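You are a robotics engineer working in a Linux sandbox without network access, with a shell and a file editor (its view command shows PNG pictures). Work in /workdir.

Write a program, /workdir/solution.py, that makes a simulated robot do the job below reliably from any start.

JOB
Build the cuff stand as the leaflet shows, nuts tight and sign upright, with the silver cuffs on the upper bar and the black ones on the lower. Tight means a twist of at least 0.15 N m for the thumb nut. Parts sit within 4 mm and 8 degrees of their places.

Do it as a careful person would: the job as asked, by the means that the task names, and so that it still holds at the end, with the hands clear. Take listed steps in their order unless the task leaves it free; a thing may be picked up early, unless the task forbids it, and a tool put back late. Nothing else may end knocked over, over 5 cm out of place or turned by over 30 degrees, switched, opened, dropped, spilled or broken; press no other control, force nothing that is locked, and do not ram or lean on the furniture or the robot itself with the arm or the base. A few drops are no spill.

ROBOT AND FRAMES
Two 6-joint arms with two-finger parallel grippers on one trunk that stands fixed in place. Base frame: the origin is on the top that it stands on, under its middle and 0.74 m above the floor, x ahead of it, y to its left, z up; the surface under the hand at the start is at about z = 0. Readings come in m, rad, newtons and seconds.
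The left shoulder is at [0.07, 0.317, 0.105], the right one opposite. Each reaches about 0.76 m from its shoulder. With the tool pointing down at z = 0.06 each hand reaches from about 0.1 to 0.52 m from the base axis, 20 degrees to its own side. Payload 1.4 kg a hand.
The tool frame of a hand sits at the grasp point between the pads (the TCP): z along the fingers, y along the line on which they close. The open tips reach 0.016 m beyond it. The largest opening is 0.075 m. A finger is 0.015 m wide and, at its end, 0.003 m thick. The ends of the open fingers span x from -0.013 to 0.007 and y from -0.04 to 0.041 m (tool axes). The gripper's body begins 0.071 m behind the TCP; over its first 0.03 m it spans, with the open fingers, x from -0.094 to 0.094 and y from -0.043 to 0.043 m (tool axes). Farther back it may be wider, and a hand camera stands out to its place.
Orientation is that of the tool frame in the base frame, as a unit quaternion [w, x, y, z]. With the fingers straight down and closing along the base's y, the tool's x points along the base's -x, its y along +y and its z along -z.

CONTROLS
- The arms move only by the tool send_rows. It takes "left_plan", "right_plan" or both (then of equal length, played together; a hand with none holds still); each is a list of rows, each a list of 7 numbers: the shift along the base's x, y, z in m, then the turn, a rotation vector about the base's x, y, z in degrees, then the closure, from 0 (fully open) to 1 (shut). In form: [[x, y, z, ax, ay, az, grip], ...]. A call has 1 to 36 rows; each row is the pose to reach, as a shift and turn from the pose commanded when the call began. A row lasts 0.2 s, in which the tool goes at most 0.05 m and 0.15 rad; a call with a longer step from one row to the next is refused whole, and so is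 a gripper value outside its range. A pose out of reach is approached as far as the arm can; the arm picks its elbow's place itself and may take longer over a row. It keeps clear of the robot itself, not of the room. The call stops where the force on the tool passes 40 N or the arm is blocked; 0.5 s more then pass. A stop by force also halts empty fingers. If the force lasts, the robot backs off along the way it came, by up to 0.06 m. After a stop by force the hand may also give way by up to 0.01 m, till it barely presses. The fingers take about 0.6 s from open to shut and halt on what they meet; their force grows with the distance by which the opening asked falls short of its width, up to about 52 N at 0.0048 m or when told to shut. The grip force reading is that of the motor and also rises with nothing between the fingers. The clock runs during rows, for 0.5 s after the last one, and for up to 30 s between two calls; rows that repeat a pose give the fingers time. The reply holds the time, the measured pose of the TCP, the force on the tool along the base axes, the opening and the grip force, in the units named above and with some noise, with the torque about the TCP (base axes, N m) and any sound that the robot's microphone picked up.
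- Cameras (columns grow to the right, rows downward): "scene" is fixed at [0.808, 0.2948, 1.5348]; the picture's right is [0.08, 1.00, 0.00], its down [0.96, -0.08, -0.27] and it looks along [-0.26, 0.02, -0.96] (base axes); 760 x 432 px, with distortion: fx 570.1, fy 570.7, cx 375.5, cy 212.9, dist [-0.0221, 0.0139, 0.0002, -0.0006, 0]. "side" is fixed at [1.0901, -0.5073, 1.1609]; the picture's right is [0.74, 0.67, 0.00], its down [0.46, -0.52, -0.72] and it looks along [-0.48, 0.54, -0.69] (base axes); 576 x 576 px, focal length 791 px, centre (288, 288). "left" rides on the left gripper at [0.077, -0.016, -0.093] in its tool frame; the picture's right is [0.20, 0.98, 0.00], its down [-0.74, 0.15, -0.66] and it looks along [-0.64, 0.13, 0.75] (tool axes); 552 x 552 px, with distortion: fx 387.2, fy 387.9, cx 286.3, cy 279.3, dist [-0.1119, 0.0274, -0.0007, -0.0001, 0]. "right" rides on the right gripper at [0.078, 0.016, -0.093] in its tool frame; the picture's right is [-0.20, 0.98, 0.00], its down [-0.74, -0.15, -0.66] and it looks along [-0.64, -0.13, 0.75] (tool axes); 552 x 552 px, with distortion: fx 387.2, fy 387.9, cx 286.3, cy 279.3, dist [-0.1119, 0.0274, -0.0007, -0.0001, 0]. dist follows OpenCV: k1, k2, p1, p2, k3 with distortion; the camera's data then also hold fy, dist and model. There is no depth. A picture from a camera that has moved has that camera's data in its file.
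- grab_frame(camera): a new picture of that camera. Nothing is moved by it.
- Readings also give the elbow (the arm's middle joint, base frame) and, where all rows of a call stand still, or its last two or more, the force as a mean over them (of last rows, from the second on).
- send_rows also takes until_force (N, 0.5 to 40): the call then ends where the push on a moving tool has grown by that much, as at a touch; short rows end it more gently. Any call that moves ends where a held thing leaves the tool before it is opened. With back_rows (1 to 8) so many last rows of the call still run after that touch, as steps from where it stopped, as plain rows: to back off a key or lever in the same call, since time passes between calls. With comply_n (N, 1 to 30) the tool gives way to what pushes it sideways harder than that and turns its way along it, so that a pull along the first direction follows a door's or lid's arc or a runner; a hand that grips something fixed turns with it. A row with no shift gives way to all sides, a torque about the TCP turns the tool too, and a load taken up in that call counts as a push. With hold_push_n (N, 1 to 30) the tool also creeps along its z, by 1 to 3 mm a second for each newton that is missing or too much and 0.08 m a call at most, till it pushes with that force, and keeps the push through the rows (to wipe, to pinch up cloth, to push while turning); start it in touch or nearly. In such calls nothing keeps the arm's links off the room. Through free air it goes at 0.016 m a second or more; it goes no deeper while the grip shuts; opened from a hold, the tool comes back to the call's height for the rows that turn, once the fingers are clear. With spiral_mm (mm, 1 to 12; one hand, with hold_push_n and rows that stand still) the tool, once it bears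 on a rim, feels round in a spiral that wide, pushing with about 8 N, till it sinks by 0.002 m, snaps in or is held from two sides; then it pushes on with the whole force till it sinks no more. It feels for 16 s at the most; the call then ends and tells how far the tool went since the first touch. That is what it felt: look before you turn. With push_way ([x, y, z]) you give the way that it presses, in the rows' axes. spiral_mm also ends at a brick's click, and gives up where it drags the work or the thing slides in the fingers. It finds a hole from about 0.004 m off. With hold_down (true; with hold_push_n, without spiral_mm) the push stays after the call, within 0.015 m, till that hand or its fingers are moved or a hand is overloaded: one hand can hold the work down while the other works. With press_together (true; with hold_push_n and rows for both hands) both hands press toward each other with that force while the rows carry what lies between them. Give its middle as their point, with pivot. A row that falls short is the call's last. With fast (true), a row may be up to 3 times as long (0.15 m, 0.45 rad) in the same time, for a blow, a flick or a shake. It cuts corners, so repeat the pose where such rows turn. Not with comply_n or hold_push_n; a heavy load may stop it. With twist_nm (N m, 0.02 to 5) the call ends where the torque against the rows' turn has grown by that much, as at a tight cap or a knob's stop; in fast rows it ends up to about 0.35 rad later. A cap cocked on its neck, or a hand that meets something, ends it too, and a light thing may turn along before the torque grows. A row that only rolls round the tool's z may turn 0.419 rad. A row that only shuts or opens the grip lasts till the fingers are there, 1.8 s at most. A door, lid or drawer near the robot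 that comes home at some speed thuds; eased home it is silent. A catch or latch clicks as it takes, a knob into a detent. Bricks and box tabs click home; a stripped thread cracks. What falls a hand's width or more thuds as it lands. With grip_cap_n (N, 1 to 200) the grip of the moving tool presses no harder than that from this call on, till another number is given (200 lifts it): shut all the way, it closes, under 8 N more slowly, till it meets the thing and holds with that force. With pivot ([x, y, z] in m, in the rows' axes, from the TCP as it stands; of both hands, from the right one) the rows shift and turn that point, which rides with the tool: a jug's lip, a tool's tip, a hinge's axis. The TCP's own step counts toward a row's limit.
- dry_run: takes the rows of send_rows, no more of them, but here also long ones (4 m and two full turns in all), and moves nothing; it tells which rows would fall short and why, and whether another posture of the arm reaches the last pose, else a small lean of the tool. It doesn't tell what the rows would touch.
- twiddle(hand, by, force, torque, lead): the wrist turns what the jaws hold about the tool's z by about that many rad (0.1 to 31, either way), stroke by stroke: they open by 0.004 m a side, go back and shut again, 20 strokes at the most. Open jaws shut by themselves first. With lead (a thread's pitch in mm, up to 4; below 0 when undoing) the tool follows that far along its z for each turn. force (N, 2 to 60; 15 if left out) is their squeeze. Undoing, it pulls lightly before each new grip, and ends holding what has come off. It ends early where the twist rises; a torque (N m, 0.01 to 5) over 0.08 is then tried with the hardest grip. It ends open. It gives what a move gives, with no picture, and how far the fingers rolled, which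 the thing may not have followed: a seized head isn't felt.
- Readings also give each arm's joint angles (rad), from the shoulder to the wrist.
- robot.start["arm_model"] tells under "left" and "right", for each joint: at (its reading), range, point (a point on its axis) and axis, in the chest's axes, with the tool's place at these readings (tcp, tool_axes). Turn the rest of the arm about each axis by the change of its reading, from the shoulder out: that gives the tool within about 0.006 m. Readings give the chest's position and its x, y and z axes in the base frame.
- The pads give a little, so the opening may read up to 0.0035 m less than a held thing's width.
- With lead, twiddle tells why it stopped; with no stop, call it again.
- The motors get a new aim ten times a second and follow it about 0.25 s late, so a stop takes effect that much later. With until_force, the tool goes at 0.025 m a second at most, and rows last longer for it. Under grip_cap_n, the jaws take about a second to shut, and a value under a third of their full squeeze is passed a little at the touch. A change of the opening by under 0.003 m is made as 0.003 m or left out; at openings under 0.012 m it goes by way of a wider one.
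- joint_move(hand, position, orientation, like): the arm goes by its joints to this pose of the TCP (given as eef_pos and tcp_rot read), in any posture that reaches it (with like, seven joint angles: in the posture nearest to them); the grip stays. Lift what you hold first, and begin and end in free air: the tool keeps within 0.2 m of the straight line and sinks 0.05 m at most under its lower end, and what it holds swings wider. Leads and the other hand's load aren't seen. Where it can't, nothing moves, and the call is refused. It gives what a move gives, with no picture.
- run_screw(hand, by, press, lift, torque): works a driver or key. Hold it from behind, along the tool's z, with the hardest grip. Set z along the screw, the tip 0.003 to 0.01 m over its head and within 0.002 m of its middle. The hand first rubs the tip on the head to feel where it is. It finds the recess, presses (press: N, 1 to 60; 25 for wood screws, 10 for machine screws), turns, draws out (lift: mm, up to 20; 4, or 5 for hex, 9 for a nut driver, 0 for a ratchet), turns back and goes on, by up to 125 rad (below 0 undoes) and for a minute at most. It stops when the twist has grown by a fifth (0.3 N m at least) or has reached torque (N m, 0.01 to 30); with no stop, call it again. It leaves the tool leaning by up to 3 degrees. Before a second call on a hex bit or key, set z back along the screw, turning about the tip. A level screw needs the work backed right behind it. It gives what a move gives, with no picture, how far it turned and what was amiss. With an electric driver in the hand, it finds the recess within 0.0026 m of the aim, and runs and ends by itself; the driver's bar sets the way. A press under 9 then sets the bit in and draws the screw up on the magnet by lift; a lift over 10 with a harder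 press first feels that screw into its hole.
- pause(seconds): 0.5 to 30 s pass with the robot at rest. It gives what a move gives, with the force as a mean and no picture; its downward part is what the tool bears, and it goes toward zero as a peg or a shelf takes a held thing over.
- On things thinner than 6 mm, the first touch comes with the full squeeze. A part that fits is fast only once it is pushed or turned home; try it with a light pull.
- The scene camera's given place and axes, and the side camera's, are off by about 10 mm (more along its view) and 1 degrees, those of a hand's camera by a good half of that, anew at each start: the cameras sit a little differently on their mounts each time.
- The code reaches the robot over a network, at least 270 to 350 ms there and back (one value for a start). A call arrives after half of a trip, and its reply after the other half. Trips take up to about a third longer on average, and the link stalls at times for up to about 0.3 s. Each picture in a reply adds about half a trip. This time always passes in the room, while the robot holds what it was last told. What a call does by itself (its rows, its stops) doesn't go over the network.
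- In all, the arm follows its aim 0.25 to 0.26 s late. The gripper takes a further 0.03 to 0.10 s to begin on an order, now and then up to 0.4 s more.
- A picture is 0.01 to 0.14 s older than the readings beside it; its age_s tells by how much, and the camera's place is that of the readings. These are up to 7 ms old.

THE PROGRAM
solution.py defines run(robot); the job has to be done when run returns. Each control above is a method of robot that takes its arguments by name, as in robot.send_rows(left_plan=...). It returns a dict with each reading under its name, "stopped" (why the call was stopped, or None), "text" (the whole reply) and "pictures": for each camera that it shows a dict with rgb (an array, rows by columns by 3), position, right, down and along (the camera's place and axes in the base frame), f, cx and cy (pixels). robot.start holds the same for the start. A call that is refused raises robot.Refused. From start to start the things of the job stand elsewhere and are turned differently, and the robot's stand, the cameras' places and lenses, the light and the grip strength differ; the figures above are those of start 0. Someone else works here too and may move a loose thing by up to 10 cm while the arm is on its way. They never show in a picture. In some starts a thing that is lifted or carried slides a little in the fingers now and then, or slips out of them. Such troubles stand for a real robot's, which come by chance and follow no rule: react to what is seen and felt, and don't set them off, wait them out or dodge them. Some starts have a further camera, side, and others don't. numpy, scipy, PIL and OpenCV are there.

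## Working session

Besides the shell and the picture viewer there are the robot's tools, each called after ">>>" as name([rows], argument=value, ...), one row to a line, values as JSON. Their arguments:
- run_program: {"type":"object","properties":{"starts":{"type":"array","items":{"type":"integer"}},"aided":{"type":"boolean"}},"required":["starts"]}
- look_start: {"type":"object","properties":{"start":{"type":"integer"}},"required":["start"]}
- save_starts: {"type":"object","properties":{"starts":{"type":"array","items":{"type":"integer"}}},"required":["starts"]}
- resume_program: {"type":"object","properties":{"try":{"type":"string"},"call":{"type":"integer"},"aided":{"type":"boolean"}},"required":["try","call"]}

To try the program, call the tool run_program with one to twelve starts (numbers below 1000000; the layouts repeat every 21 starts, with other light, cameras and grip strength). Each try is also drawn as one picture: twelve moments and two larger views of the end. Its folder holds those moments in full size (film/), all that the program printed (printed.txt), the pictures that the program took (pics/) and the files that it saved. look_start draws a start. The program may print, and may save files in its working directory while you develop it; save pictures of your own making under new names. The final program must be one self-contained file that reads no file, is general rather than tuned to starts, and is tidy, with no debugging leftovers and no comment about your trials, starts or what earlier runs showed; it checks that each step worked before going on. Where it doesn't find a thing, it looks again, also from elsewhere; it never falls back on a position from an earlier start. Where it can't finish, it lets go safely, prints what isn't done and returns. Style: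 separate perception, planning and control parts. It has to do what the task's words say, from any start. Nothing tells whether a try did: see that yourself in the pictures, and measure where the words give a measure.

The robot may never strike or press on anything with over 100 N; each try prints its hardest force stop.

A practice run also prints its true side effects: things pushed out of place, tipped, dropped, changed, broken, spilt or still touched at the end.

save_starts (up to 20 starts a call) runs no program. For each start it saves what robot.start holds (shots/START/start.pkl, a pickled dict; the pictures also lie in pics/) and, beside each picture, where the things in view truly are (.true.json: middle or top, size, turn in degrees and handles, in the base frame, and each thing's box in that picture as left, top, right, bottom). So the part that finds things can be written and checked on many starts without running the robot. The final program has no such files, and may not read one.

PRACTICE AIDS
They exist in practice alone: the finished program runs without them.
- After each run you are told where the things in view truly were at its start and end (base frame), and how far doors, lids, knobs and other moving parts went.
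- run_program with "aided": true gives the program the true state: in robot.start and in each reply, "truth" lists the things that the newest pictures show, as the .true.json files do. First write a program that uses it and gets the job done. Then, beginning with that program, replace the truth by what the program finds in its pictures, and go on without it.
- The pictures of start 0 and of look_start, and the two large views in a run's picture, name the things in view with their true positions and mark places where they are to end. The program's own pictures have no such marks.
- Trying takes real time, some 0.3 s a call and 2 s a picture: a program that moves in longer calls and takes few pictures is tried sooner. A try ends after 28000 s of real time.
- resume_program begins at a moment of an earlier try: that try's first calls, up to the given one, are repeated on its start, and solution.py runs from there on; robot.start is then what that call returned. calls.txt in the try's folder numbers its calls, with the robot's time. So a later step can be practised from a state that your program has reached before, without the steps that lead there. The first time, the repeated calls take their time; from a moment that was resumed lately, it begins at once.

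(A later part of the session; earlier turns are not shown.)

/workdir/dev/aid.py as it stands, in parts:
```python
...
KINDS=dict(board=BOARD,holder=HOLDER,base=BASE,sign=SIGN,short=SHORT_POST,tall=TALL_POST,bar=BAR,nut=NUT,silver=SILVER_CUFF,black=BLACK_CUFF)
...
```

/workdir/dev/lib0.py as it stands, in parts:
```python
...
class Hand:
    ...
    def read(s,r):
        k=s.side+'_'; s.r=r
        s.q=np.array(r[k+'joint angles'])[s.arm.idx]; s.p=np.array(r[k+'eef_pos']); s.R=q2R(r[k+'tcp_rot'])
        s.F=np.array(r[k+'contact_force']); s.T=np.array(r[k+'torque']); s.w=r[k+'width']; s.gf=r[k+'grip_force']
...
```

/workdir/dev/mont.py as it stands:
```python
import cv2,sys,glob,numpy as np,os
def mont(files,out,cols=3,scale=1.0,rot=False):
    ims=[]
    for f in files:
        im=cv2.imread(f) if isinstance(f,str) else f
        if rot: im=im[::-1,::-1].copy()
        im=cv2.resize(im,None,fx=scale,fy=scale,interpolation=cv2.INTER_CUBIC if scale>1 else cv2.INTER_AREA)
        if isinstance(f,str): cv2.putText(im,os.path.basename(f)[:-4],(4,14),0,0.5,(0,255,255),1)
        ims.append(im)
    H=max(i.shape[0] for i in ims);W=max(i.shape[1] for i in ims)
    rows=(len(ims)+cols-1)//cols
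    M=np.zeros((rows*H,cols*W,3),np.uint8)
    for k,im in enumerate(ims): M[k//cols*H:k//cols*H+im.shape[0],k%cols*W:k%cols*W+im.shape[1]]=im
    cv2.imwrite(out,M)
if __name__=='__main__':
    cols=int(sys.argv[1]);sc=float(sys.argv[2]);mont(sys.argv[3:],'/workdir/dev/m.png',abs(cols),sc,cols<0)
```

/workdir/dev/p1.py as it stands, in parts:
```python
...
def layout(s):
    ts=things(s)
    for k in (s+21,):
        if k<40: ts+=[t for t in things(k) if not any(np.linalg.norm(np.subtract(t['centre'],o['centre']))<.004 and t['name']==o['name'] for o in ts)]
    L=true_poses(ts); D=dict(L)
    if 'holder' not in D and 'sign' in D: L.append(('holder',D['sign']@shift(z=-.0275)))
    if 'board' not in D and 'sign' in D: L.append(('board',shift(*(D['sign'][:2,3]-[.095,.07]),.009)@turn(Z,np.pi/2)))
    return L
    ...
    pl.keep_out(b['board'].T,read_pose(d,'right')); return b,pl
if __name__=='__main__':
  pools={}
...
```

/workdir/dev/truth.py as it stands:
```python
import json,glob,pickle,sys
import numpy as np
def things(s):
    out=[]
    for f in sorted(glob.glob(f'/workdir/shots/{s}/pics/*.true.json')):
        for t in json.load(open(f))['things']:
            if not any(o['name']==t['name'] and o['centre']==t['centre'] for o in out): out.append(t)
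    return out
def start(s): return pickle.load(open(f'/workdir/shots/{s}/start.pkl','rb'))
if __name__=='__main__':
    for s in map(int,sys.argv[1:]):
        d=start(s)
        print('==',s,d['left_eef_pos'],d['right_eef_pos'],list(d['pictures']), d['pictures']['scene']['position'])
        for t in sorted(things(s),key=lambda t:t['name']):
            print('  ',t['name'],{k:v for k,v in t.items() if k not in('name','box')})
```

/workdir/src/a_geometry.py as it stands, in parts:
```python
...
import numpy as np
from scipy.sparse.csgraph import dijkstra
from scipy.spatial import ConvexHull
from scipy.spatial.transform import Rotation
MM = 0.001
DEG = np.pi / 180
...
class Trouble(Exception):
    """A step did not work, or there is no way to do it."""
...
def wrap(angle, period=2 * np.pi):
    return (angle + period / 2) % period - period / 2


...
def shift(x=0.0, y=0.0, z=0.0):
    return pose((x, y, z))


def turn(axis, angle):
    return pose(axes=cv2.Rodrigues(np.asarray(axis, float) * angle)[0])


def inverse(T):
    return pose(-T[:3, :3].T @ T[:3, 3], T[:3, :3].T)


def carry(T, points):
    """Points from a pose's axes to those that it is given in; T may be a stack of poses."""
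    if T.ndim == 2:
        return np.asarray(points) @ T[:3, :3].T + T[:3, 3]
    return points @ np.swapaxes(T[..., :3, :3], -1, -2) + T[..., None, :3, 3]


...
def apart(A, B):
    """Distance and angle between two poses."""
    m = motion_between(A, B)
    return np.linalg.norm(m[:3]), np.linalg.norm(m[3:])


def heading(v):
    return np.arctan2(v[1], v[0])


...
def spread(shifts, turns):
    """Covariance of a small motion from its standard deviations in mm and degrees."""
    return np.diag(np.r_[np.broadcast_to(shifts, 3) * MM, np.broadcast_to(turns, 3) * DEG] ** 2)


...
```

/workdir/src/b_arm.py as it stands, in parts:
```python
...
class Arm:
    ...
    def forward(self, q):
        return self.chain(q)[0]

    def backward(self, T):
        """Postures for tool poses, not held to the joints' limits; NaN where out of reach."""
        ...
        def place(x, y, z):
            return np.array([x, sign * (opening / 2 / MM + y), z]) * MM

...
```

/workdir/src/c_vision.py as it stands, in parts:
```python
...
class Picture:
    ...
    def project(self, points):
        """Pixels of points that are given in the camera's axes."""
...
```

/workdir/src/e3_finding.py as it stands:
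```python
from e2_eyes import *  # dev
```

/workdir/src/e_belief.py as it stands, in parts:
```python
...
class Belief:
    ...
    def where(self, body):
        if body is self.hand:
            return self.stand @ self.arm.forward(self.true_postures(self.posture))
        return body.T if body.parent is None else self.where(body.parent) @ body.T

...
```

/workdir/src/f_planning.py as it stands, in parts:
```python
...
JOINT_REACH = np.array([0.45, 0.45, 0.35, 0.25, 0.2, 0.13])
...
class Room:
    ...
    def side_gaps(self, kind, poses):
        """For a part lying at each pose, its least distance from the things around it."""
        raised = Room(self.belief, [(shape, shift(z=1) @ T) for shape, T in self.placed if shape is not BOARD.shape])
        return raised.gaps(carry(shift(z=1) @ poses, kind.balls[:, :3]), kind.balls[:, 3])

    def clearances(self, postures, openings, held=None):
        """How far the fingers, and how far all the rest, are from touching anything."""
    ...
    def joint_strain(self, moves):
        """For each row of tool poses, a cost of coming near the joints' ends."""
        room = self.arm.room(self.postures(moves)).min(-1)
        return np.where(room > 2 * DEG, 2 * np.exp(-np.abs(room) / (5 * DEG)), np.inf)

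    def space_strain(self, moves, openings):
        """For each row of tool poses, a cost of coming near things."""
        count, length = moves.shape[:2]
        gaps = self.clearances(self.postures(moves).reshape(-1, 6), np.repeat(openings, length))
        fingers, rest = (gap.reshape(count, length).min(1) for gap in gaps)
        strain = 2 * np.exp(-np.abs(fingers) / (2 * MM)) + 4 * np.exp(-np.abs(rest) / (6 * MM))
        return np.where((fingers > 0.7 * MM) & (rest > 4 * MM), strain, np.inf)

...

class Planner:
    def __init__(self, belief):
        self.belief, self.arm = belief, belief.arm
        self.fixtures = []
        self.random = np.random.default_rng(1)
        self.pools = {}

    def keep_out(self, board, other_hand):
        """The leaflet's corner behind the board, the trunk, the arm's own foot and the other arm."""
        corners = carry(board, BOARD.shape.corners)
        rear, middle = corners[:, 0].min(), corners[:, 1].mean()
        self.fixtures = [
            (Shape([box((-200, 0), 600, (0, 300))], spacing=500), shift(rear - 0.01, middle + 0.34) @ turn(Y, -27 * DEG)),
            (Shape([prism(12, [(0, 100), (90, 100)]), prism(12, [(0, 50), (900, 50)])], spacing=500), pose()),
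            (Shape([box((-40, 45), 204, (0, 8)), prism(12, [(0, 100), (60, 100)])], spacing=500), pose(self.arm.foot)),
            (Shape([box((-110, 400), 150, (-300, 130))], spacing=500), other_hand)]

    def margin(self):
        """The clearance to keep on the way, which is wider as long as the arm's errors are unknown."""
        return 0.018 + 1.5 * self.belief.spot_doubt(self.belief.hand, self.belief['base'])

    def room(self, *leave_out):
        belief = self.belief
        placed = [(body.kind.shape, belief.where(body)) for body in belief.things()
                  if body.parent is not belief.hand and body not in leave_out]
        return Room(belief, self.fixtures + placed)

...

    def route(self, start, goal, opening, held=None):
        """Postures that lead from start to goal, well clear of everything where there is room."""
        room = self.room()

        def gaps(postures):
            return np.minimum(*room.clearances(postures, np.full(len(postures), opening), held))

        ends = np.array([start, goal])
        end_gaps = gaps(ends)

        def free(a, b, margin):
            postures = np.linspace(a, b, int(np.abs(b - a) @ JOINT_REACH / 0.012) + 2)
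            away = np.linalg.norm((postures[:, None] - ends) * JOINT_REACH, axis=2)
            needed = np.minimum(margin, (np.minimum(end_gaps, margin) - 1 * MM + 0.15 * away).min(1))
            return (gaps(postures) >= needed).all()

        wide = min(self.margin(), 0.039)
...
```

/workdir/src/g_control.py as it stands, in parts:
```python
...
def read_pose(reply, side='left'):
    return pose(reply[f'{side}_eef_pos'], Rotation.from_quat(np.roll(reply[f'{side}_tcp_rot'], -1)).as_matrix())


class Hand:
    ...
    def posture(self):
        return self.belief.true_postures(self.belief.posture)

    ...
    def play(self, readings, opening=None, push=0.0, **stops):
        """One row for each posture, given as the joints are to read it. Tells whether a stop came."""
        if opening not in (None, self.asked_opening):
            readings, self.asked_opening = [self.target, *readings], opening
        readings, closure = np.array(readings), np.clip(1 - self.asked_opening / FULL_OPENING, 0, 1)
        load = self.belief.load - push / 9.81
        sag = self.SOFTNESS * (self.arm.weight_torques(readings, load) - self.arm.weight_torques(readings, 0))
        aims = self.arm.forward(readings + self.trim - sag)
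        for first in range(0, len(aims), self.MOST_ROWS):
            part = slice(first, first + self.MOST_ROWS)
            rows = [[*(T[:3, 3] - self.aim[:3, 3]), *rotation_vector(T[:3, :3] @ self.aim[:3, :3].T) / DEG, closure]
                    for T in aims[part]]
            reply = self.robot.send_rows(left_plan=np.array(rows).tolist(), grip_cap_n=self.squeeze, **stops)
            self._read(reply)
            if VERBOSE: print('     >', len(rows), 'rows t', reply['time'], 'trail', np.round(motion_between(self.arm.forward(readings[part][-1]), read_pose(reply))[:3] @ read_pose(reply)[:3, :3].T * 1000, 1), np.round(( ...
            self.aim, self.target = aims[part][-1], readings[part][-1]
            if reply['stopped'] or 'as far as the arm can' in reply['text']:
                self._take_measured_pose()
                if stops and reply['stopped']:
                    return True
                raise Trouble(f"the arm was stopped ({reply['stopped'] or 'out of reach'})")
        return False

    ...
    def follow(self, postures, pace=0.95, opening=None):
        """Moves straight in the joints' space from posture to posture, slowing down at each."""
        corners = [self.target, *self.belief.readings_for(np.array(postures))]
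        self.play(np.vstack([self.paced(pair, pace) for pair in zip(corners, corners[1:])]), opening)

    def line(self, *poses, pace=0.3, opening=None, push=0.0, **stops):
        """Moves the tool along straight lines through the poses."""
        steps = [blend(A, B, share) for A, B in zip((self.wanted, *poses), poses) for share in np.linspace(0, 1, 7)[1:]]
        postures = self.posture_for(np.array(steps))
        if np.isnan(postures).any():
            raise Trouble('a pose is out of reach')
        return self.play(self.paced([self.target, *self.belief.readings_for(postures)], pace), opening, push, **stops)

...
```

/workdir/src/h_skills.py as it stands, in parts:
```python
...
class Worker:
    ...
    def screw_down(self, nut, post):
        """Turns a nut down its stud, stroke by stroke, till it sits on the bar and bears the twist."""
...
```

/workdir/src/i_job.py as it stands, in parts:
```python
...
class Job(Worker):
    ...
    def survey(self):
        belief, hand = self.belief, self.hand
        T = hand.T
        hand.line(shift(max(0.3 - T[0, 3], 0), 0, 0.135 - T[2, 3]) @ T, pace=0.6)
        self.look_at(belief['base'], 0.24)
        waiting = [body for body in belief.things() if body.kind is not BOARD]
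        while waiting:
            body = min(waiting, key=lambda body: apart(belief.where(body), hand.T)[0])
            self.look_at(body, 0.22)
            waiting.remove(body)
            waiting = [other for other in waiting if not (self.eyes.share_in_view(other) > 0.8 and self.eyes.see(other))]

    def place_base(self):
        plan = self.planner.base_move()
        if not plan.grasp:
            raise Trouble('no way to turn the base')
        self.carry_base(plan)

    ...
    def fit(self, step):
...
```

View /workdir/runs/031_start13/film.png

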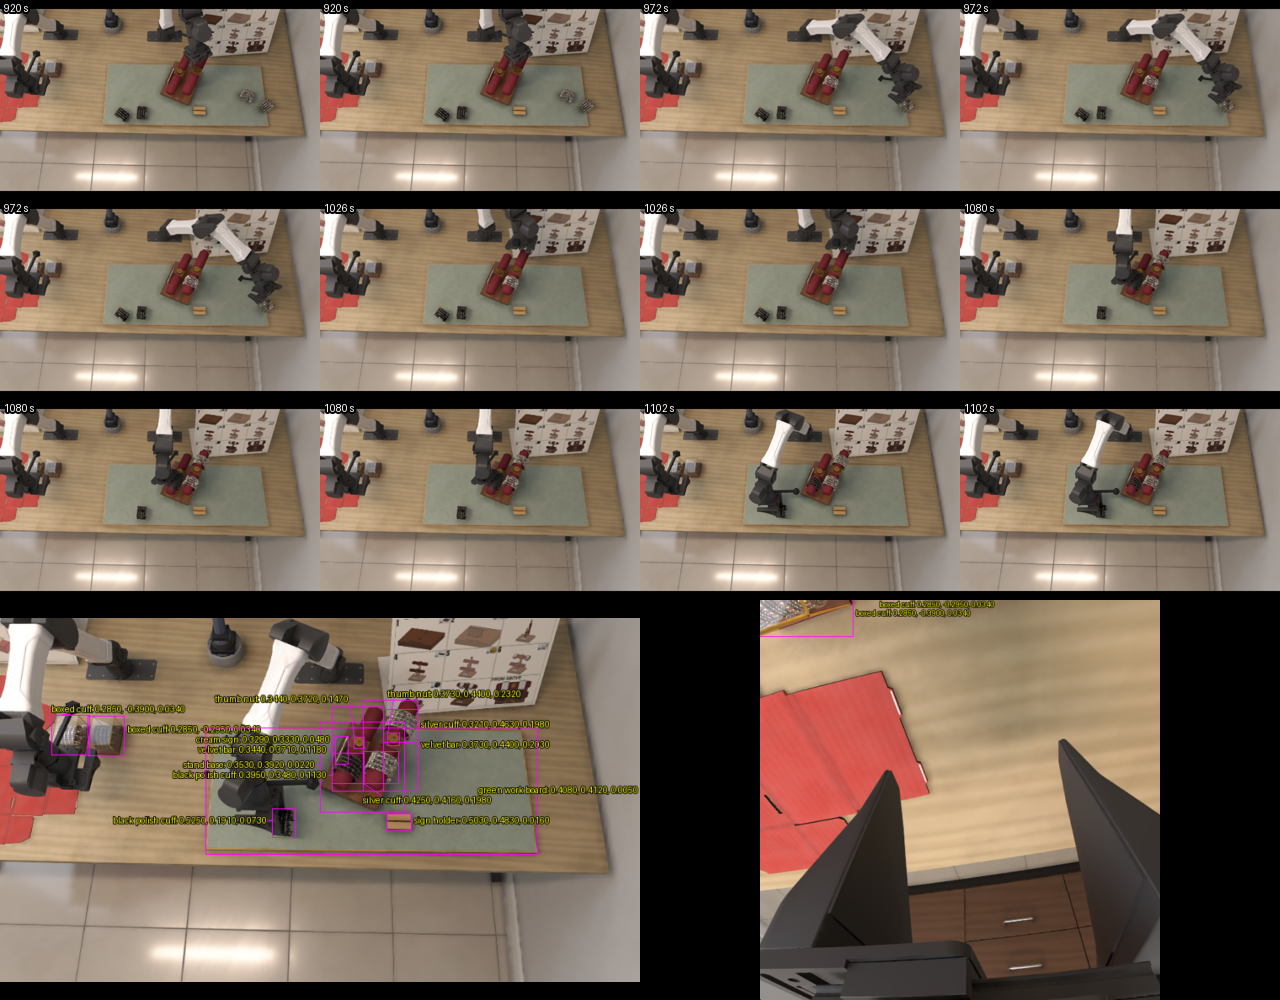

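```bash
cd /workdir
cat > dev/sim.py <<'E'
"""dev only: runs the real job code without physics or pictures, to test the planning. python3 dev/sim.py [-v] layouts..."""
import os; os.environ['OMP_NUM_THREADS']=os.environ['OPENBLAS_NUM_THREADS']='1'
from aid import *
import g_control; g_control.VERBOSE=False
from i_job import *
from p1 import layout
from truth import start
import traceback,io,contextlib
POOLS={}
def make(s,jitter=0):
    class R: pass
    r=R(); r.start=start(s%21); job=Job(r); b=job.belief; h=job.hand; job.planner.pools=POOLS
    rnd=np.random.default_rng(s); b.errors*=0
    for k,T in layout(s%21): b.place(b.add(k,KINDS[k]),T,spread(1,1))
    if s>=21:
        job.planner.random=rnd; b.errors[0]=rnd.standard_normal(6)*b.OFFSET_DOUBT; b.foot.T=b.foot.T@shift(*rnd.standard_normal(2)*.006)
        for x in rnd.permutation([x for x in b.things() if x.kind.rests])[:2]:
            for _ in range(50):
                T=shift(*rnd.uniform(-.07,.07,2))@x.T; c=carry(inverse(b['board'].T)@T,x.kind.shape.corners)
                if job.planner.room(x).side_gaps(x.kind,T[None])[0]>.005 and (np.abs(c[:,:2])<[.42,.17]).all(): x.T=T; break
    b.P*=1e-4
    job.planner.keep_out(b['board'].T,read_pose(r.start,'right'))
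    job.t=0; job.pics=0; job.worst=(1,''); job.tag=''
    def play(readings,opening=None,push=0.,**stops):
        q=np.array(readings); job.t+=.2*len(q)+.9
        if (np.minimum(q-b.arm.limits[:,0],b.arm.limits[:,1]-q)<0).any(): raise Trouble('JOINT LIMIT')
        if opening is not None:
            h.asked_opening=opening
            if opening>0: b.opening=opening
            else: b.opening=job.width
        h.target=b.posture=q[-1]; tight=[x for x in b.things() if x.kind is NUT and x.parent not in(None,b.hand) and apart(b.where(x),h.T)[0]<.03]
        tz=.08
        if tight:
            x=tight[0]
            if x.T[2,3]<(x.parent.kind.body+52.2)*MM: tz=.5
        h.reply={'left_torque':[0,0,tz],'time':job.t}; return False
    h.play=play; job.width=.02
    class E:
        def snap(s): job.pics+=1
        def see_fingers(s): pass
        def share_in_view(s,x): return 1.
        def see(s,x,*a,**k): b.P*=1e-4; return True
    job.eyes=E()
    take,cb,sd=job.take,job.carry_base,job.screw_down
    def take2(body,grasp): job.width=grasp.width-.001; take(body,grasp)
    def cb2(plan): job.width=plan.grasp.width; cb(plan)
    def sd2(*a): job.width=.023; sd(*a)
    job.take,job.carry_base,job.screw_down=take2,cb2,sd2
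    return job
if __name__=='__main__':
  V='-v' in sys.argv
  for s in [int(a) for a in sys.argv[1:] if a!='-v']:
    job=make(s); b=job.belief; t0=time.time(); out=io.StringIO(); res='OK'
    try:
        with contextlib.redirect_stdout(out):
            job.survey(); print('@base',end=' '); job.place_base()
            for st in LEAFLET:
                print('@'+st.name.replace(' ','_'),end=' '); job.fit(st)
                if st.kind is NUT: job.screw_down(b[st.name],b[st.seat])
    except Trouble as e:
        res='FAIL %s'%e
        if V: traceback.print_exc()
    W=b['base'].T; v=W[:3,3]-b.arm.foot
    log=' '.join(l if not l[-1].isdigit() else ' '.join(l.split()[:-1])+' %.1f'%float(l.split()[-1]) for l in out.getvalue().split('\n') if l.startswith(('@','direct','detour','aside'))).replace('direct ','').replace('detour ','/')
    print(s,res,'| r %.2f brg %.0f rel %.0f'%(np.linalg.norm(v[:2]),heading(v)/DEG,wrap(heading(W[:3,1])-heading(v))/DEG),'sim %.0fs pics %d cpu %.0fs |'%(job.t,job.pics,time.time()-t0),log,flush=True)
E
(python3 dev/sim.py 0 1 2 3 4 5 6 7 8 9 10 > /tmp/a.txt 2>&1 &  python3 dev/sim.py 11 12 13 14 15 16 17 18 19 20 > /tmp/b.txt 2>&1; wait); cat /tmp/a.txt /tmp/b.txt | cut -c1-330
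```

```text
0 FAIL no way to turn the base | r 0.19 brg -1 rel 98 sim 7s pics 2 cpu 3s | @base 
1 FAIL no way to take the upper nut | r 0.31 brg 15 rel 49 sim 445s pics 57 cpu 30s | @base sunk 0.0 @sign 0.4 @short_post inf /2.1 1.4 @tall_post inf /2.6 1.7 @lower_bar 0.3 @upper_bar 2.8 @lower_nut 1.0 @upper_nut inf /inf
2 FAIL no free way for the arm | r 0.29 brg -5 rel 46 sim 184s pics 39 cpu 23s | @base sunk 0.0 @sign 0.2 @short_post inf /2.2 1.3 @tall_post inf /2.9 1.4 @lower_bar 0.3 @upper_bar 4.6 /2.6
3 FAIL no way to take the upper nut | r 0.26 brg 13 rel 37 sim 442s pics 56 cpu 18s | @base sunk 0.0 @sign 0.2 @short_post inf /2.5 1.5 @tall_post inf /3.2 1.5 @lower_bar 0.5 @upper_bar 2.7 @lower_nut 0.8 @upper_nut inf /inf
4 FAIL JOINT LIMIT | r 0.25 brg 42 rel 138 sim 3s pics 0 cpu 0s | 
5 FAIL no way to turn the base | r 0.18 brg 2 rel -95 sim 7s pics 2 cpu 2s | @base 
6 FAIL JOINT LIMIT | r 0.24 brg -0 rel -180 sim 2s pics 0 cpu 0s | 
7 FAIL no way to take the upper nut | r 0.25 brg 31 rel -38 sim 434s pics 57 cpu 21s | @base sunk 0.0 @sign 0.2 @short_post inf /1.5 1.1 @tall_post inf /1.8 1.1 @lower_bar 0.5 @upper_bar 2.7 @lower_nut 1.0 @upper_nut inf /inf
8 FAIL no free way for the arm | r 0.25 brg 17 rel -38 sim 747s pics 91 cpu 47s | @base sunk 0.0 @sign 0.2 @short_post inf /2.2 1.2 @tall_post inf /2.3 1.2 @lower_bar 0.5 @upper_bar 2.9 @lower_nut 1.2 @upper_nut 1.3 @first_silver_cuff 1.5 @second_silver_cuff 1.2 @first_black_cuff 1.5 @second_black_cuff 1.0
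9 FAIL no way to take the lower nut | r 0.27 brg 10 rel 44 sim 212s pics 43 cpu 32s | @base sunk 0.0 @sign 0.2 @short_post inf /2.3 1.4 @tall_post inf /2.5 1.2 @lower_bar 0.4 @upper_bar 2.8 @lower_nut inf /inf
10 FAIL no way to turn the base | r 0.19 brg 11 rel 169 sim 6s pics 2 cpu 1s | @base 
11 FAIL no free way for the arm | r 0.28 brg 32 rel 53 sim 730s pics 84 cpu 51s | @base sunk 0.0 @sign 0.2 @short_post inf /2.2 1.6 @tall_post inf /5.6 4.5 /5.5 @lower_bar 0.3 @upper_bar 3.0 @lower_nut 0.8 @upper_nut 1.3 @first_silver_cuff 1.4 @second_silver_cuff inf /2.4 1.7
12 FAIL no free way for the arm | r 0.29 brg 1 rel 55 sim 711s pics 78 cpu 37s | @base sunk 0.0 @sign 0.3 @short_post inf /5.0 2.6 @tall_post inf /4.7 2.5 @lower_bar 0.3 @upper_bar 1.6 @lower_nut 1.2 @upper_nut 1.7 @first_silver_cuff 1.0 @second_silver_cuff 1.4
13 FAIL no free way for the arm | r 0.30 brg 16 rel 54 sim 810s pics 102 cpu 35s | @base sunk 0.0 @sign 0.4 @short_post inf /2.6 1.6 @tall_post inf /3.8 2.5 @lower_bar 0.5 @upper_bar 2.3 @lower_nut 1.3 @upper_nut inf /4.2 2.1 @first_silver_cuff 0.7 @second_silver_cuff inf /4.0 1.2 @first_black_cuff 0.6 @second_black_cuff 0.8
14 OK | r 0.31 brg 15 rel 49 sim 829s pics 107 cpu 57s | @base sunk 0.0 @sign 0.5 @short_post inf /2.2 1.1 @tall_post inf /2.3 1.6 @lower_bar 0.3 @upper_bar 2.4 @lower_nut 1.0 @upper_nut 1.2 @first_silver_cuff 4.0 @second_silver_cuff inf /1.4 0.9 @first_black_cuff 0.6 @second_black_cuff inf /3.7 1.1
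15 FAIL no free way for the arm | r 0.28 brg 18 rel 41 sim 810s pics 97 cpu 51s | @base sunk 0.0 @sign 0.2 @short_post inf /1.9 1.1 @tall_post inf /1.9 1.1 @lower_bar 0.4 @upper_bar 2.5 @lower_nut 1.6 @upper_nut 2.0 @first_silver_cuff 0.8 @second_silver_cuff 2.4 @first_black_cuff 0.7 @second_black_cuff inf /1.9 1.1
16 FAIL no free way for the arm | r 0.28 brg 6 rel 54 sim 721s pics 85 cpu 28s | @base sunk 0.0 @sign 0.3 @short_post inf /3.5 1.8 @tall_post inf /3.0 1.3 @lower_bar 0.3 @upper_bar 2.3 @lower_nut 0.9 @upper_nut 2.9 @first_silver_cuff 0.6 @second_silver_cuff 2.9 @first_black_cuff 1.4
17 FAIL no free way for the arm | r 0.26 brg 7 rel 41 sim 128s pics 27 cpu 20s | @base sunk 0.0 @sign 0.4 @short_post inf /4.2 1.5 @tall_post inf /6.3 4.4 /5.6
18 FAIL no free way for the arm | r 0.29 brg 5 rel 49 sim 806s pics 102 cpu 42s | @base sunk 0.0 @sign 0.2 @short_post inf /2.5 1.4 @tall_post inf /2.6 1.4 @lower_bar 0.3 @upper_bar 2.3 @lower_nut 1.1 @upper_nut inf /3.4 2.4 @first_silver_cuff 1.6 @second_silver_cuff 1.3 @first_black_cuff 0.6 @second_black_cuff inf /1.5 0.8
19 FAIL no free way for the arm | r 0.31 brg 0 rel 56 sim 760s pics 94 cpu 33s | @base sunk 0.0 @sign 0.2 @short_post inf /2.9 1.9 @tall_post inf /2.8 1.2 @lower_bar 0.4 @upper_bar 1.9 @lower_nut 1.1 @upper_nut 2.2 @first_silver_cuff 0.8 @second_silver_cuff 0.6 @first_black_cuff 0.9 @second_black_cuff 1.9
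20 FAIL no free way for the arm | r 0.27 brg 25 rel -45 sim 753s pics 91 cpu 40s | @base sunk 0.0 @sign 0.2 @short_post inf /2.2 1.4 @tall_post inf /2.6 1.6 @lower_bar 0.3 @upper_bar 2.0 @lower_nut 0.9 @upper_nut 1.3 @first_silver_cuff 1.1 @second_silver_cuff inf /1.5 0.7 @first_black_cuff 0.8
```

```bash
cd /workdir; cat > dev/t10.py <<'E'
from sim import *
import f_planning
def dbg(job):
    pl=job.planner; route=pl.route
    def r2(start,goal,opening,held=None):
        try: return route(start,goal,opening,held)
        except Trouble:
            room=pl.room(); ends=np.array([start,goal]); 
            print('ends',ends/DEG,'gaps',np.array(room.clearances(ends,np.full(2,opening),held))*1000,'bare',np.array(room.clearances(ends,np.full(2,opening),None))*1000,pl.arm.forward(ends)[:,:3,3],'margin',pl.margin(),file=sys.stderr)
            q=np.linspace(start,goal,30); print(np.array(room.clearances(q,np.full(30,opening),held)).round(3)*1000,file=sys.stderr); raise
    pl.route=r2
for s in map(int,sys.argv[1:]):
    job=make(s); b=job.belief; dbg(job)
    try:
        with contextlib.redirect_stdout(io.StringIO()):
            job.survey(); job.place_base()
            for st in LEAFLET: job.fit(st)
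    except Trouble as e: print(s,st.name,e)
E
cd dev; (python3 t10.py 2 17 12 > /tmp/a.txt 2>&1 & python3 t10.py 13 20 16 > /tmp/b.txt 2>&1; wait); cat /tmp/a.txt /tmp/b.txt
```

```text
ends [[ 60.77   1.03 114.87  57.04  89.36  -5.19]
 [-32.86  14.95  98.88  59.75  87.01 -24.88]] gaps [[40.   40.  ]
 [35.   34.64]] bare [[40.   40.  ]
 [40.   34.64]] [[0.19 0.08 0.07]
 [0.33 0.48 0.07]] margin 0.018
[[ 40.  40.  40.  40.  40.  40.  40.  40.  34.  19.   1. -14. -29. -26. -14. -19. -30. -27. -18.  -8.  -3. -18. -12.   6.  22.  22.  24.  32.  40.  40.]
 [ 35.  35.  35.  36.  36.  36.  36.  36.  35.  22.  10.  -6. -21. -24. -19. -28. -24. -16. -17. -30. -28. -18. -14.   4.  10.  13.  22.  22.  29.  35.]]
ends [[-50.28  26.22  93.26  79.83  83.47  17.99]
 [-43.38  -5.56 127.33  44.93  20.94 -75.79]] gaps [[37.52 40.  ]
 [ 5.95 14.  ]] bare [[37.52 40.  ]
 [ 5.95 18.2 ]] [[0.25 0.48 0.06]
 [0.35 0.38 0.12]] margin 0.018
[[38. 34. 30. 26. 23. 22. 21. 22. 20. 18. 17. 17. 18. 19. 20. 21. 23. 25. 27. 29. 32. 35. 38. 40. 40. 40. 40. 40. 40. 40.]
 [ 6.  5.  5.  5.  4.  4.  4.  3.  4.  4.  2.  1. -1. -3. -4. -6. -7. -8. -9. -9. -9. -9. -8. -6. -5. -2.  1.  5.  9. 14.]]
ends [[  3.63  -3.47  87.95  63.32  93.68 -36.29]
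 [-10.92  45.82  54.3   72.52 128.71  63.18]] gaps [[11.11 13.88]
 [35.31 40.  ]] bare [[11.11 13.88]
 [35.31 40.  ]] [[0.4  0.32 0.23]
 [0.51 0.46 0.08]] margin 0.018
[[ 11.   6.   0.  -6. -12. -17. -20. -23. -23. -25. -25. -25. -25. -22. -18. -12.  -3.   6.  17.  28.  37.  40.  40.  40.  40.  40.  37.  28.  20.  14.]
 [ 35.  36.  37.  35.  30.  26.  22.  19.  16.  13.  13.   8.   1.  -5.  -9. -12.  -9. -14. -20. -26. -28. -26. -21. -12.  -0.  13.  26.  40.  40.  40.]]
2 upper bar no free way for the arm
17 tall post no free way for the arm
12 second silver cuff no free way for the arm
ends [[ 22.17  26.92  87.22  42.43 101.7  -73.33]
 [-10.31 -27.65 130.13  67.85 114.3  -30.9 ]] gaps [[40.   17.57]
 [34.68 10.18]] bare [[40.   17.57]
 [37.72 33.22]] [[0.52 0.19 0.08]
 [0.19 0.41 0.12]] margin 0.018
[[ 40.  40.  40.  40.  40.  40.  40.  33.  22.  10.   1.  -9. -10.  -6.  -5.  -9. -11.  -8.  -9. -10. -10.  -9.  -9.  -7.  -6.  -2.   2.   8.  15.  18.]
 [ 35.  31.  29.  30.  31.  32.  20.  10.   3.  -3.  -9. -13. -12. -19. -14. -19. -17. -16. -16. -16. -16. -15. -14.  -9.  -6.  -5.  -0.   2.  10.  10.]]
ends [[ -5.2  -23.58 102.69  70.9  105.22  66.29]
 [-43.94  44.78  60.68  37.74 113.55   0.52]] gaps [[11.14 16.19]
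 [40.   40.  ]] bare [[11.14 16.19]
 [40.   40.  ]] [[0.31 0.33 0.23]
 [0.42 0.74 0.08]] margin 0.018
[[ 11.   5.  -1.  -6.  -2.  -7. -12. -15. -18. -21. -22. -23. -22. -20. -12.  -5.   5.  16.  29.  40.  40.  40.  40.  40.  40.  40.  40.  36.  24.  16.]
 [ 40.  40.  40.  40.  40.  39.  31.  27.  24.  18.  13.  10.   5.  -2.  -8.  -9. -10. -12. -15. -17. -16. -12.  -5.   7.  23.  40.  40.  40.  40.  40.]]
ends [[-43.08 -23.86 109.78  64.99  47.35 -68.22]
 [ 37.4    3.02 118.24  28.61  95.37 -79.3 ]] gaps [[ 6.69 22.06]
 [40.   30.59]] bare [[ 6.69 22.06]
 [40.   30.59]] [[0.3  0.41 0.22]
 [0.4  0.11 0.08]] margin 0.018
[[  7.   5.   3.   1.  -1.  -2.  -6. -10. -13. -18. -25. -26. -28. -29. -30. -23. -18. -12.  -4.   3.  12.  21.  29.  40.  40.  40.  35.  29.  25.  22.]
 [ 40.  34.  27.  22.  18.  14.   7.   3.  -1. -10. -21. -33. -33. -32. -33. -39. -27. -22. -20. -19. -11.  -3.   2.  10.  13.  11.  12.  16.  22.  31.]]
13 second black cuff no free way for the arm
20 second silver cuff no free way for the arm
16 first black cuff no free way for the arm
```

```bash
cd /workdir; cat > dev/t11.py <<'E'
from sim import *
from mont import mont
ims=[]
for s in range(21):
    job=make(s); b=job.belief; room=job.planner.room(); q=b.posture[None]
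    print(s,b.arm.forward(q)[0,:3,3].round(3),'q',(q[0]/DEG).round(),'gaps',np.array(room.clearances(q,[.075])).ravel().round(3)*1000,'board',b['board'].T[:2,3],'base',b['base'].T[:2,3].round(3),round(heading(b['base'].T[:3,0])/DEG),'side' in start(s)['pictures'])
    if s in map(int,sys.argv[1:]):
        pic=Picture(start(s)['pictures']['scene']); im=np.uint8(pic.rgb[:,:,::-1]).copy()
        for sh,T in job.planner.fixtures:
            for so in sh.solids:
                for a,c,_,_ in so.edges: cv2.line(im,*np.int32(pic.project(carry(inverse(pic.given_pose)@T,np.array([a,c])))),(255,200,0))
        cv2.putText(im,str(s),(4,14),0,.5,(0,255,255),1); ims.append(im)
mont(ims,'/workdir/dev/m.png',2)
E
cd dev; python3 t11.py 0 4 5 6 10 17
```

```text
0 [0.16 0.54 0.13] q [-59.   1. 102.  77.  90. -59.] gaps [34.  1.] board [0.36 0.34] base [0.25 0.3 ] 7 True
1 [0.4  0.3  0.13] q [ 0. 25. 72. 83. 90.  1.] gaps [40. 40.] board [0.41 0.4 ] base [0.34 0.4 ] 90 True
2 [0.16 0.54 0.13] q [-59.   1. 103.  76.  90. -59.] gaps [29. -3.] board [0.35 0.35] base [0.29 0.34] -72 True
3 [0.4  0.3  0.13] q [ 0. 25. 73. 82. 90.  0.] gaps [40. 40.] board [0.35 0.35] base [0.29 0.35] 90 True
4 [0.09 0.64 0.13] q [-78.  17.  84.  79.  90. -78.] gaps [ 11. -22.] board [0.31 0.47] base [0.25 0.47] 90 True
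5 [0.16 0.54 0.13] q [-59.   1. 103.  76.  90. -59.] gaps [29. -3.] board [0.35 0.35] base [0.24 0.3 ] 177 True
6 [0.19 0.62 0.12] q [-61.  21.  80.  78.  90. -61.] gaps [ 40. -16.] board [0.36 0.3 ] base [0.3 0.3] 90 True
7 [0.16 0.54 0.13] q [-59.   1. 102.  77.  91. -59.] gaps [40. 40.] board [0.3 0.4] base [0.26 0.39] -77 True
8 [0.16 0.54 0.13] q [-59.   1. 101.  77.  90. -59.] gaps [33.  0.] board [0.35 0.35] base [0.27 0.29] -178 True
9 [0.4  0.3  0.12] q [ 0. 25. 76. 79. 90.  0.] gaps [40. 40.] board [0.36 0.36] base [0.3  0.36] 90 True
10 [0.4  0.3  0.12] q [ 0. 25. 75. 80. 90.  0.] gaps [40. 40.] board [0.31 0.34] base [0.25 0.34] 90 True
11 [0.4  0.3  0.13] q [ 0. 25. 72. 82. 90.  1.] gaps [40. 40.] board [0.35 0.4 ] base [0.31 0.43] -1 True
12 [0.16 0.54 0.13] q [-59.   1. 102.  77.  91. -59.] gaps [32. -1.] board [0.35 0.33] base [0.29 0.33] 90 True
13 [0.4  0.3  0.12] q [ 0. 25. 76. 79. 90.  1.] gaps [40. 40.] board [0.41 0.41] base [0.35 0.41] 91 True
14 [0.16 0.54 0.13] q [-59.   1. 102.  77.  91. -59.] gaps [-16. -41.] board [0.41 0.4 ] base [0.35 0.4 ] 90 True
15 [0.4  0.3  0.13] q [ 0. 25. 72. 83. 90.  0.] gaps [40. 40.] board [0.36 0.4 ] base [0.3 0.4] 90 True
16 [0.4  0.3  0.13] q [ 0. 25. 74. 81. 90.  0.] gaps [40. 40.] board [0.36 0.35] base [0.27 0.32] -8 True
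17 [0.16 0.54 0.13] q [-59.   1. 102.  77.  90. -59.] gaps [35.  2.] board [0.37 0.32] base [0.31 0.32] 92 True
18 [0.4  0.3  0.13] q [ 0. 25. 73. 82. 90.  0.] gaps [40. 40.] board [0.35 0.35] base [0.3  0.32] 83 True
19 [0.4  0.3  0.13] q [ 0. 25. 72. 83. 90.  1.] gaps [40. 40.] board [0.35 0.35] base [0.29 0.35] 90 True
20 [0.4  0.3  0.13] q [ 0. 25. 73. 83. 90.  1.] gaps [40. 40.] board [0.35 0.4 ] base [0.31 0.35] 180 True
```

View /workdir/dev/m.png

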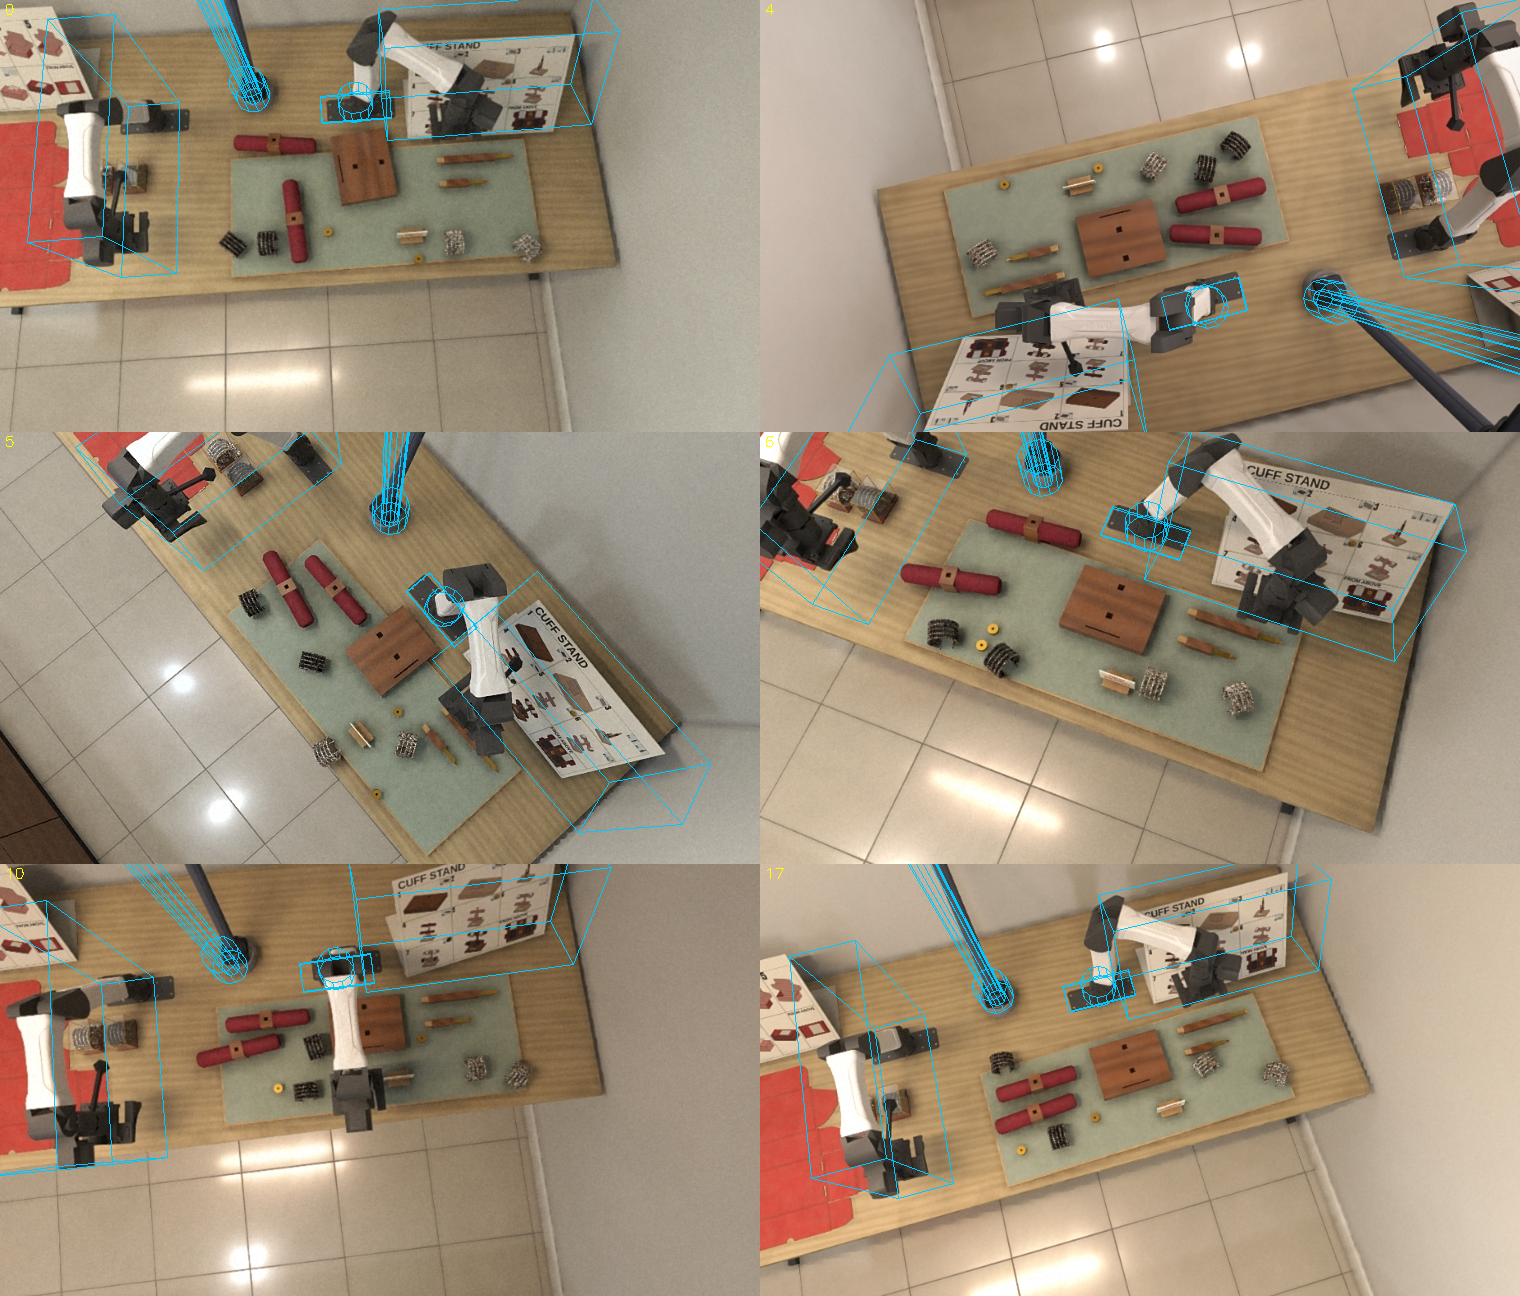

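```bash
cd /workdir; python3 - <<'E'
s=open('src/f_planning.py').read()
i=s.index('    def route(')
s=s[:i]+'''    def route(self, start, goal, opening, held=None):
        """Postures that lead from start to goal, well clear of everything where there is room."""
        wide = min(self.margin(), 0.039)
        for margin, tries in ((wide, 100), (0.7 * wide, 200), (0.4 * wide, 500)):
            corners = Router(self.room(), start, goal, opening, held, margin).search(self.random, tries)
            if corners is not None:
                return corners
        raise Trouble('no free way for the arm')
'''
s=s.replace('''class Planner:
''','''class Router:
    """Grows a tree of postures from each end till the two meet. Near the ends it needs less margin."""
    RAISED = np.array([0, -0.35, 1.35, 0.9, np.pi / 2, 0])

    def __init__(self, room, start, goal, opening, held, margin):
        self.room, self.ends, self.opening, self.held, self.margin = room, np.array([start, goal]), opening, held, margin
        self.end_gaps = np.minimum(self.gaps(self.ends), margin)

    def gaps(self, postures):
        return np.minimum(*self.room.clearances(postures, np.full(len(postures), self.opening), self.held))

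    def advance(self, a, b):
        """How far one gets going straight from a to b: b itself, a posture on the way, or None."""
        postures = np.linspace(a, b, int(np.abs(b - a) @ JOINT_REACH / 0.012) + 2)
        away = np.linalg.norm((postures[:, None] - self.ends) * JOINT_REACH, axis=2)
        needed = np.minimum(self.margin, (self.end_gaps - 1 * MM + 0.3 * self.margin * away / 0.04).min(1))
        for first in range(0, len(postures), 24):
            blocked = np.flatnonzero(self.gaps(postures[first:first + 24]) < needed[first:first + 24])
            if len(blocked):
                return postures[first + blocked[0] - 2] if first + blocked[0] > 3 else None
        return b

    def guess(self, random, end, width):
        """A posture to try: the end's pose backed off and lifted, or one between the ends and raised."""
        while True:
            if random.random() < 0.35:
                T = self.room.arm.forward(end) @ shift(z=-0.1 * random.random())
                posture = self.room.arm.backward(shift(z=0.12 * random.random()) @ T)
            else:
                posture = end + random.choice([0, 0.25, 0.5]) * (self.ends.sum(0) - 2 * end)
                posture = posture + random.random() * (self.RAISED - posture) * [0, 1, 1, 1, 0.6, 0.3]
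            posture = posture + random.standard_normal(6) * random.random() * width / JOINT_REACH
            if self.room.arm.room(posture) > 4 * DEG:
                return posture

    def search(self, random, tries):
        trees = [[[end]] for end in self.ends]

        def grow(tree, aim):
            path = min(tree, key=lambda path: np.linalg.norm((path[-1] - aim) * JOINT_REACH))
            reached = self.advance(path[-1], aim)
            if reached is not None:
                tree.append([*path, reached])
            return reached

        if self.advance(*self.ends) is not None and np.array_equal(self.advance(*self.ends), self.ends[1]):
            return self.ends[1:]
        for k in range(tries):
            reached = grow(trees[k % 2], self.guess(random, self.ends[k % 2], 0.02 + 0.1 * k / tries))
            if reached is not None and grow(trees[1 - k % 2], reached) is reached:
                return self.shortened(trees[0][-1] + trees[1][-1][-2::-1])
        return None

    def shortened(self, path):
        kept = [0]
        while kept[-1] < len(path) - 1:
            here = kept[-1]
            kept.append(next((k for k in range(len(path) - 1, here + 1, -1)
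                              if self.advance(path[here], path[k]) is path[k]), here + 1))
        return np.array(path)[kept[1:]]


class Planner:
''')
s=s.replace('''        if self.advance(*self.ends) is not None and np.array_equal(self.advance(*self.ends), self.ends[1]):
            return self.ends[1:]
''','''        if grow(trees[0], trees[1][0][0]) is trees[1][0][0]:
            return self.ends[1:]
''')
s=s.replace('''        rear, middle = corners[:, 0].min(), corners[:, 1].mean()
''','''        rear, edge = corners[:, 0].min(), max(corners[:, 1].mean() + 0.03, self.arm.foot[1] + 0.1)
''').replace("shift(rear - 0.01, middle + 0.34)","shift(rear - 0.01, edge + 0.3)")
open('src/f_planning.py','w').write(s)
s=open('src/a_geometry.py').read()
s=s.replace("from scipy.sparse.csgraph import dijkstra\n","")
open('src/a_geometry.py','w').write(s)
s=open('src/i_job.py').read()
s=s.replace('''        T = hand.T
        hand.line(shift(max(0.3 - T[0, 3], 0), 0, 0.135 - T[2, 3]) @ T, pace=0.6)
''','''        hand.follow([np.r_[max(hand.posture[0], -20 * DEG), hand.posture[1:]]], pace=0.6)
''')
open('src/i_job.py','w').write(s)
E
cat > dev/t10.py <<'E'
from sim import *
for s in map(int,sys.argv[1:]):
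    job=make(s); b=job.belief; pl=job.planner; room=pl.room(b['base']); o=[]
    for side in (0,np.pi):
      for t in (38,28,18,0,-18,-30):
        G=shift(y=(SHORT_Y+TALL_Y)/2*MM)@turn(Z,side)@turn(Y,(180-t)*DEG)@shift(x=-.006,z=-.015)
        tools=np.array([shift(z=z)@b['base'].T@G for z in(0,.03)])[None]; j=room.joint_strain(tools)[0]
        o.append('%d:%.1f'%(t,j+(room.space_strain(tools,[.069])[0] if np.isfinite(j) else 0)) if np.isfinite(j) else '%d:J'%t)
      o.append('|')
    print(s,' '.join(o))
E
cd dev; python3 t10.py $(seq 0 20)
```

```text
0 38:J 28:inf 18:0.4 0:0.0 -18:0.3 -30:1.3 | 38:J 28:J 18:J 0:J -18:J -30:J |
1 38:0.0 28:0.0 18:0.0 0:0.0 -18:0.1 -30:0.4 | 38:J 28:J 18:0.7 0:0.1 -18:0.0 -30:0.0 |
2 38:0.1 28:0.0 18:0.0 0:0.0 -18:0.0 -30:0.1 | 38:J 28:0.4 18:0.1 0:0.0 -18:0.0 -30:0.0 |
3 38:0.0 28:0.0 18:0.0 0:0.0 -18:0.1 -30:0.1 | 38:J 28:1.1 18:0.2 0:0.0 -18:0.0 -30:0.0 |
4 38:0.7 28:0.0 18:0.0 0:0.0 -18:0.2 -30:1.2 | 38:J 28:J 18:J 0:J -18:0.7 -30:1.6 |
5 38:J 28:J 18:J 0:J -18:J -30:J | 38:J 28:inf 18:0.9 0:0.0 -18:0.3 -30:1.2 |
6 38:0.6 28:0.1 18:0.0 0:0.0 -18:0.0 -30:0.1 | 38:0.6 28:0.1 18:0.0 0:0.0 -18:0.0 -30:0.1 |
7 38:J 28:0.7 18:0.1 0:0.0 -18:0.0 -30:0.2 | 38:0.2 28:0.0 18:0.0 0:0.0 -18:0.1 -30:0.1 |
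8 38:J 28:J 18:J 0:J -18:J -30:J | 38:0.9 28:0.2 18:0.0 0:0.0 -18:0.3 -30:J |
9 38:0.1 28:0.0 18:0.0 0:0.0 -18:0.1 -30:0.2 | 38:J 28:J 18:0.3 0:0.0 -18:0.0 -30:0.0 |
10 38:1.7 28:0.1 18:0.0 0:0.0 -18:0.1 -30:0.1 | 38:J 28:J 18:0.2 0:0.1 -18:0.2 -30:inf |
11 38:0.3 28:0.0 18:0.0 0:0.0 -18:0.8 -30:J | 38:J 28:J 18:J 0:J -18:J -30:J |
12 38:0.1 28:0.0 18:0.0 0:0.0 -18:0.0 -30:0.1 | 38:J 28:0.5 18:0.1 0:0.0 -18:0.0 -30:0.1 |
13 38:0.0 28:0.0 18:0.0 0:0.0 -18:0.1 -30:0.5 | 38:J 28:J 18:0.9 0:0.1 -18:0.0 -30:0.0 |
14 38:0.0 28:0.0 18:0.0 0:0.0 -18:0.1 -30:0.4 | 38:J 28:J 18:0.6 0:0.1 -18:0.0 -30:0.0 |
15 38:0.0 28:0.0 18:0.0 0:0.0 -18:0.1 -30:0.3 | 38:J 28:J 18:J 0:0.1 -18:0.0 -30:0.0 |
16 38:0.9 28:0.2 18:0.0 0:0.0 -18:0.3 -30:J | 38:J 28:J 18:J 0:J -18:J -30:J |
17 38:0.4 28:0.1 18:0.0 0:0.0 -18:0.0 -30:0.1 | 38:1.0 28:0.1 18:0.0 0:0.0 -18:0.0 -30:0.1 |
18 38:0.3 28:0.0 18:0.0 0:0.0 -18:0.1 -30:0.1 | 38:J 28:1.2 18:0.2 0:0.0 -18:0.0 -30:1.1 |
19 38:0.1 28:0.0 18:0.0 0:0.0 -18:0.1 -30:0.1 | 38:J 28:1.1 18:0.2 0:0.0 -18:0.0 -30:0.1 |
20 38:J 28:J 18:J 0:J -18:J -30:J | 38:0.4 28:0.1 18:0.0 0:0.0 -18:0.6 -30:J |
```

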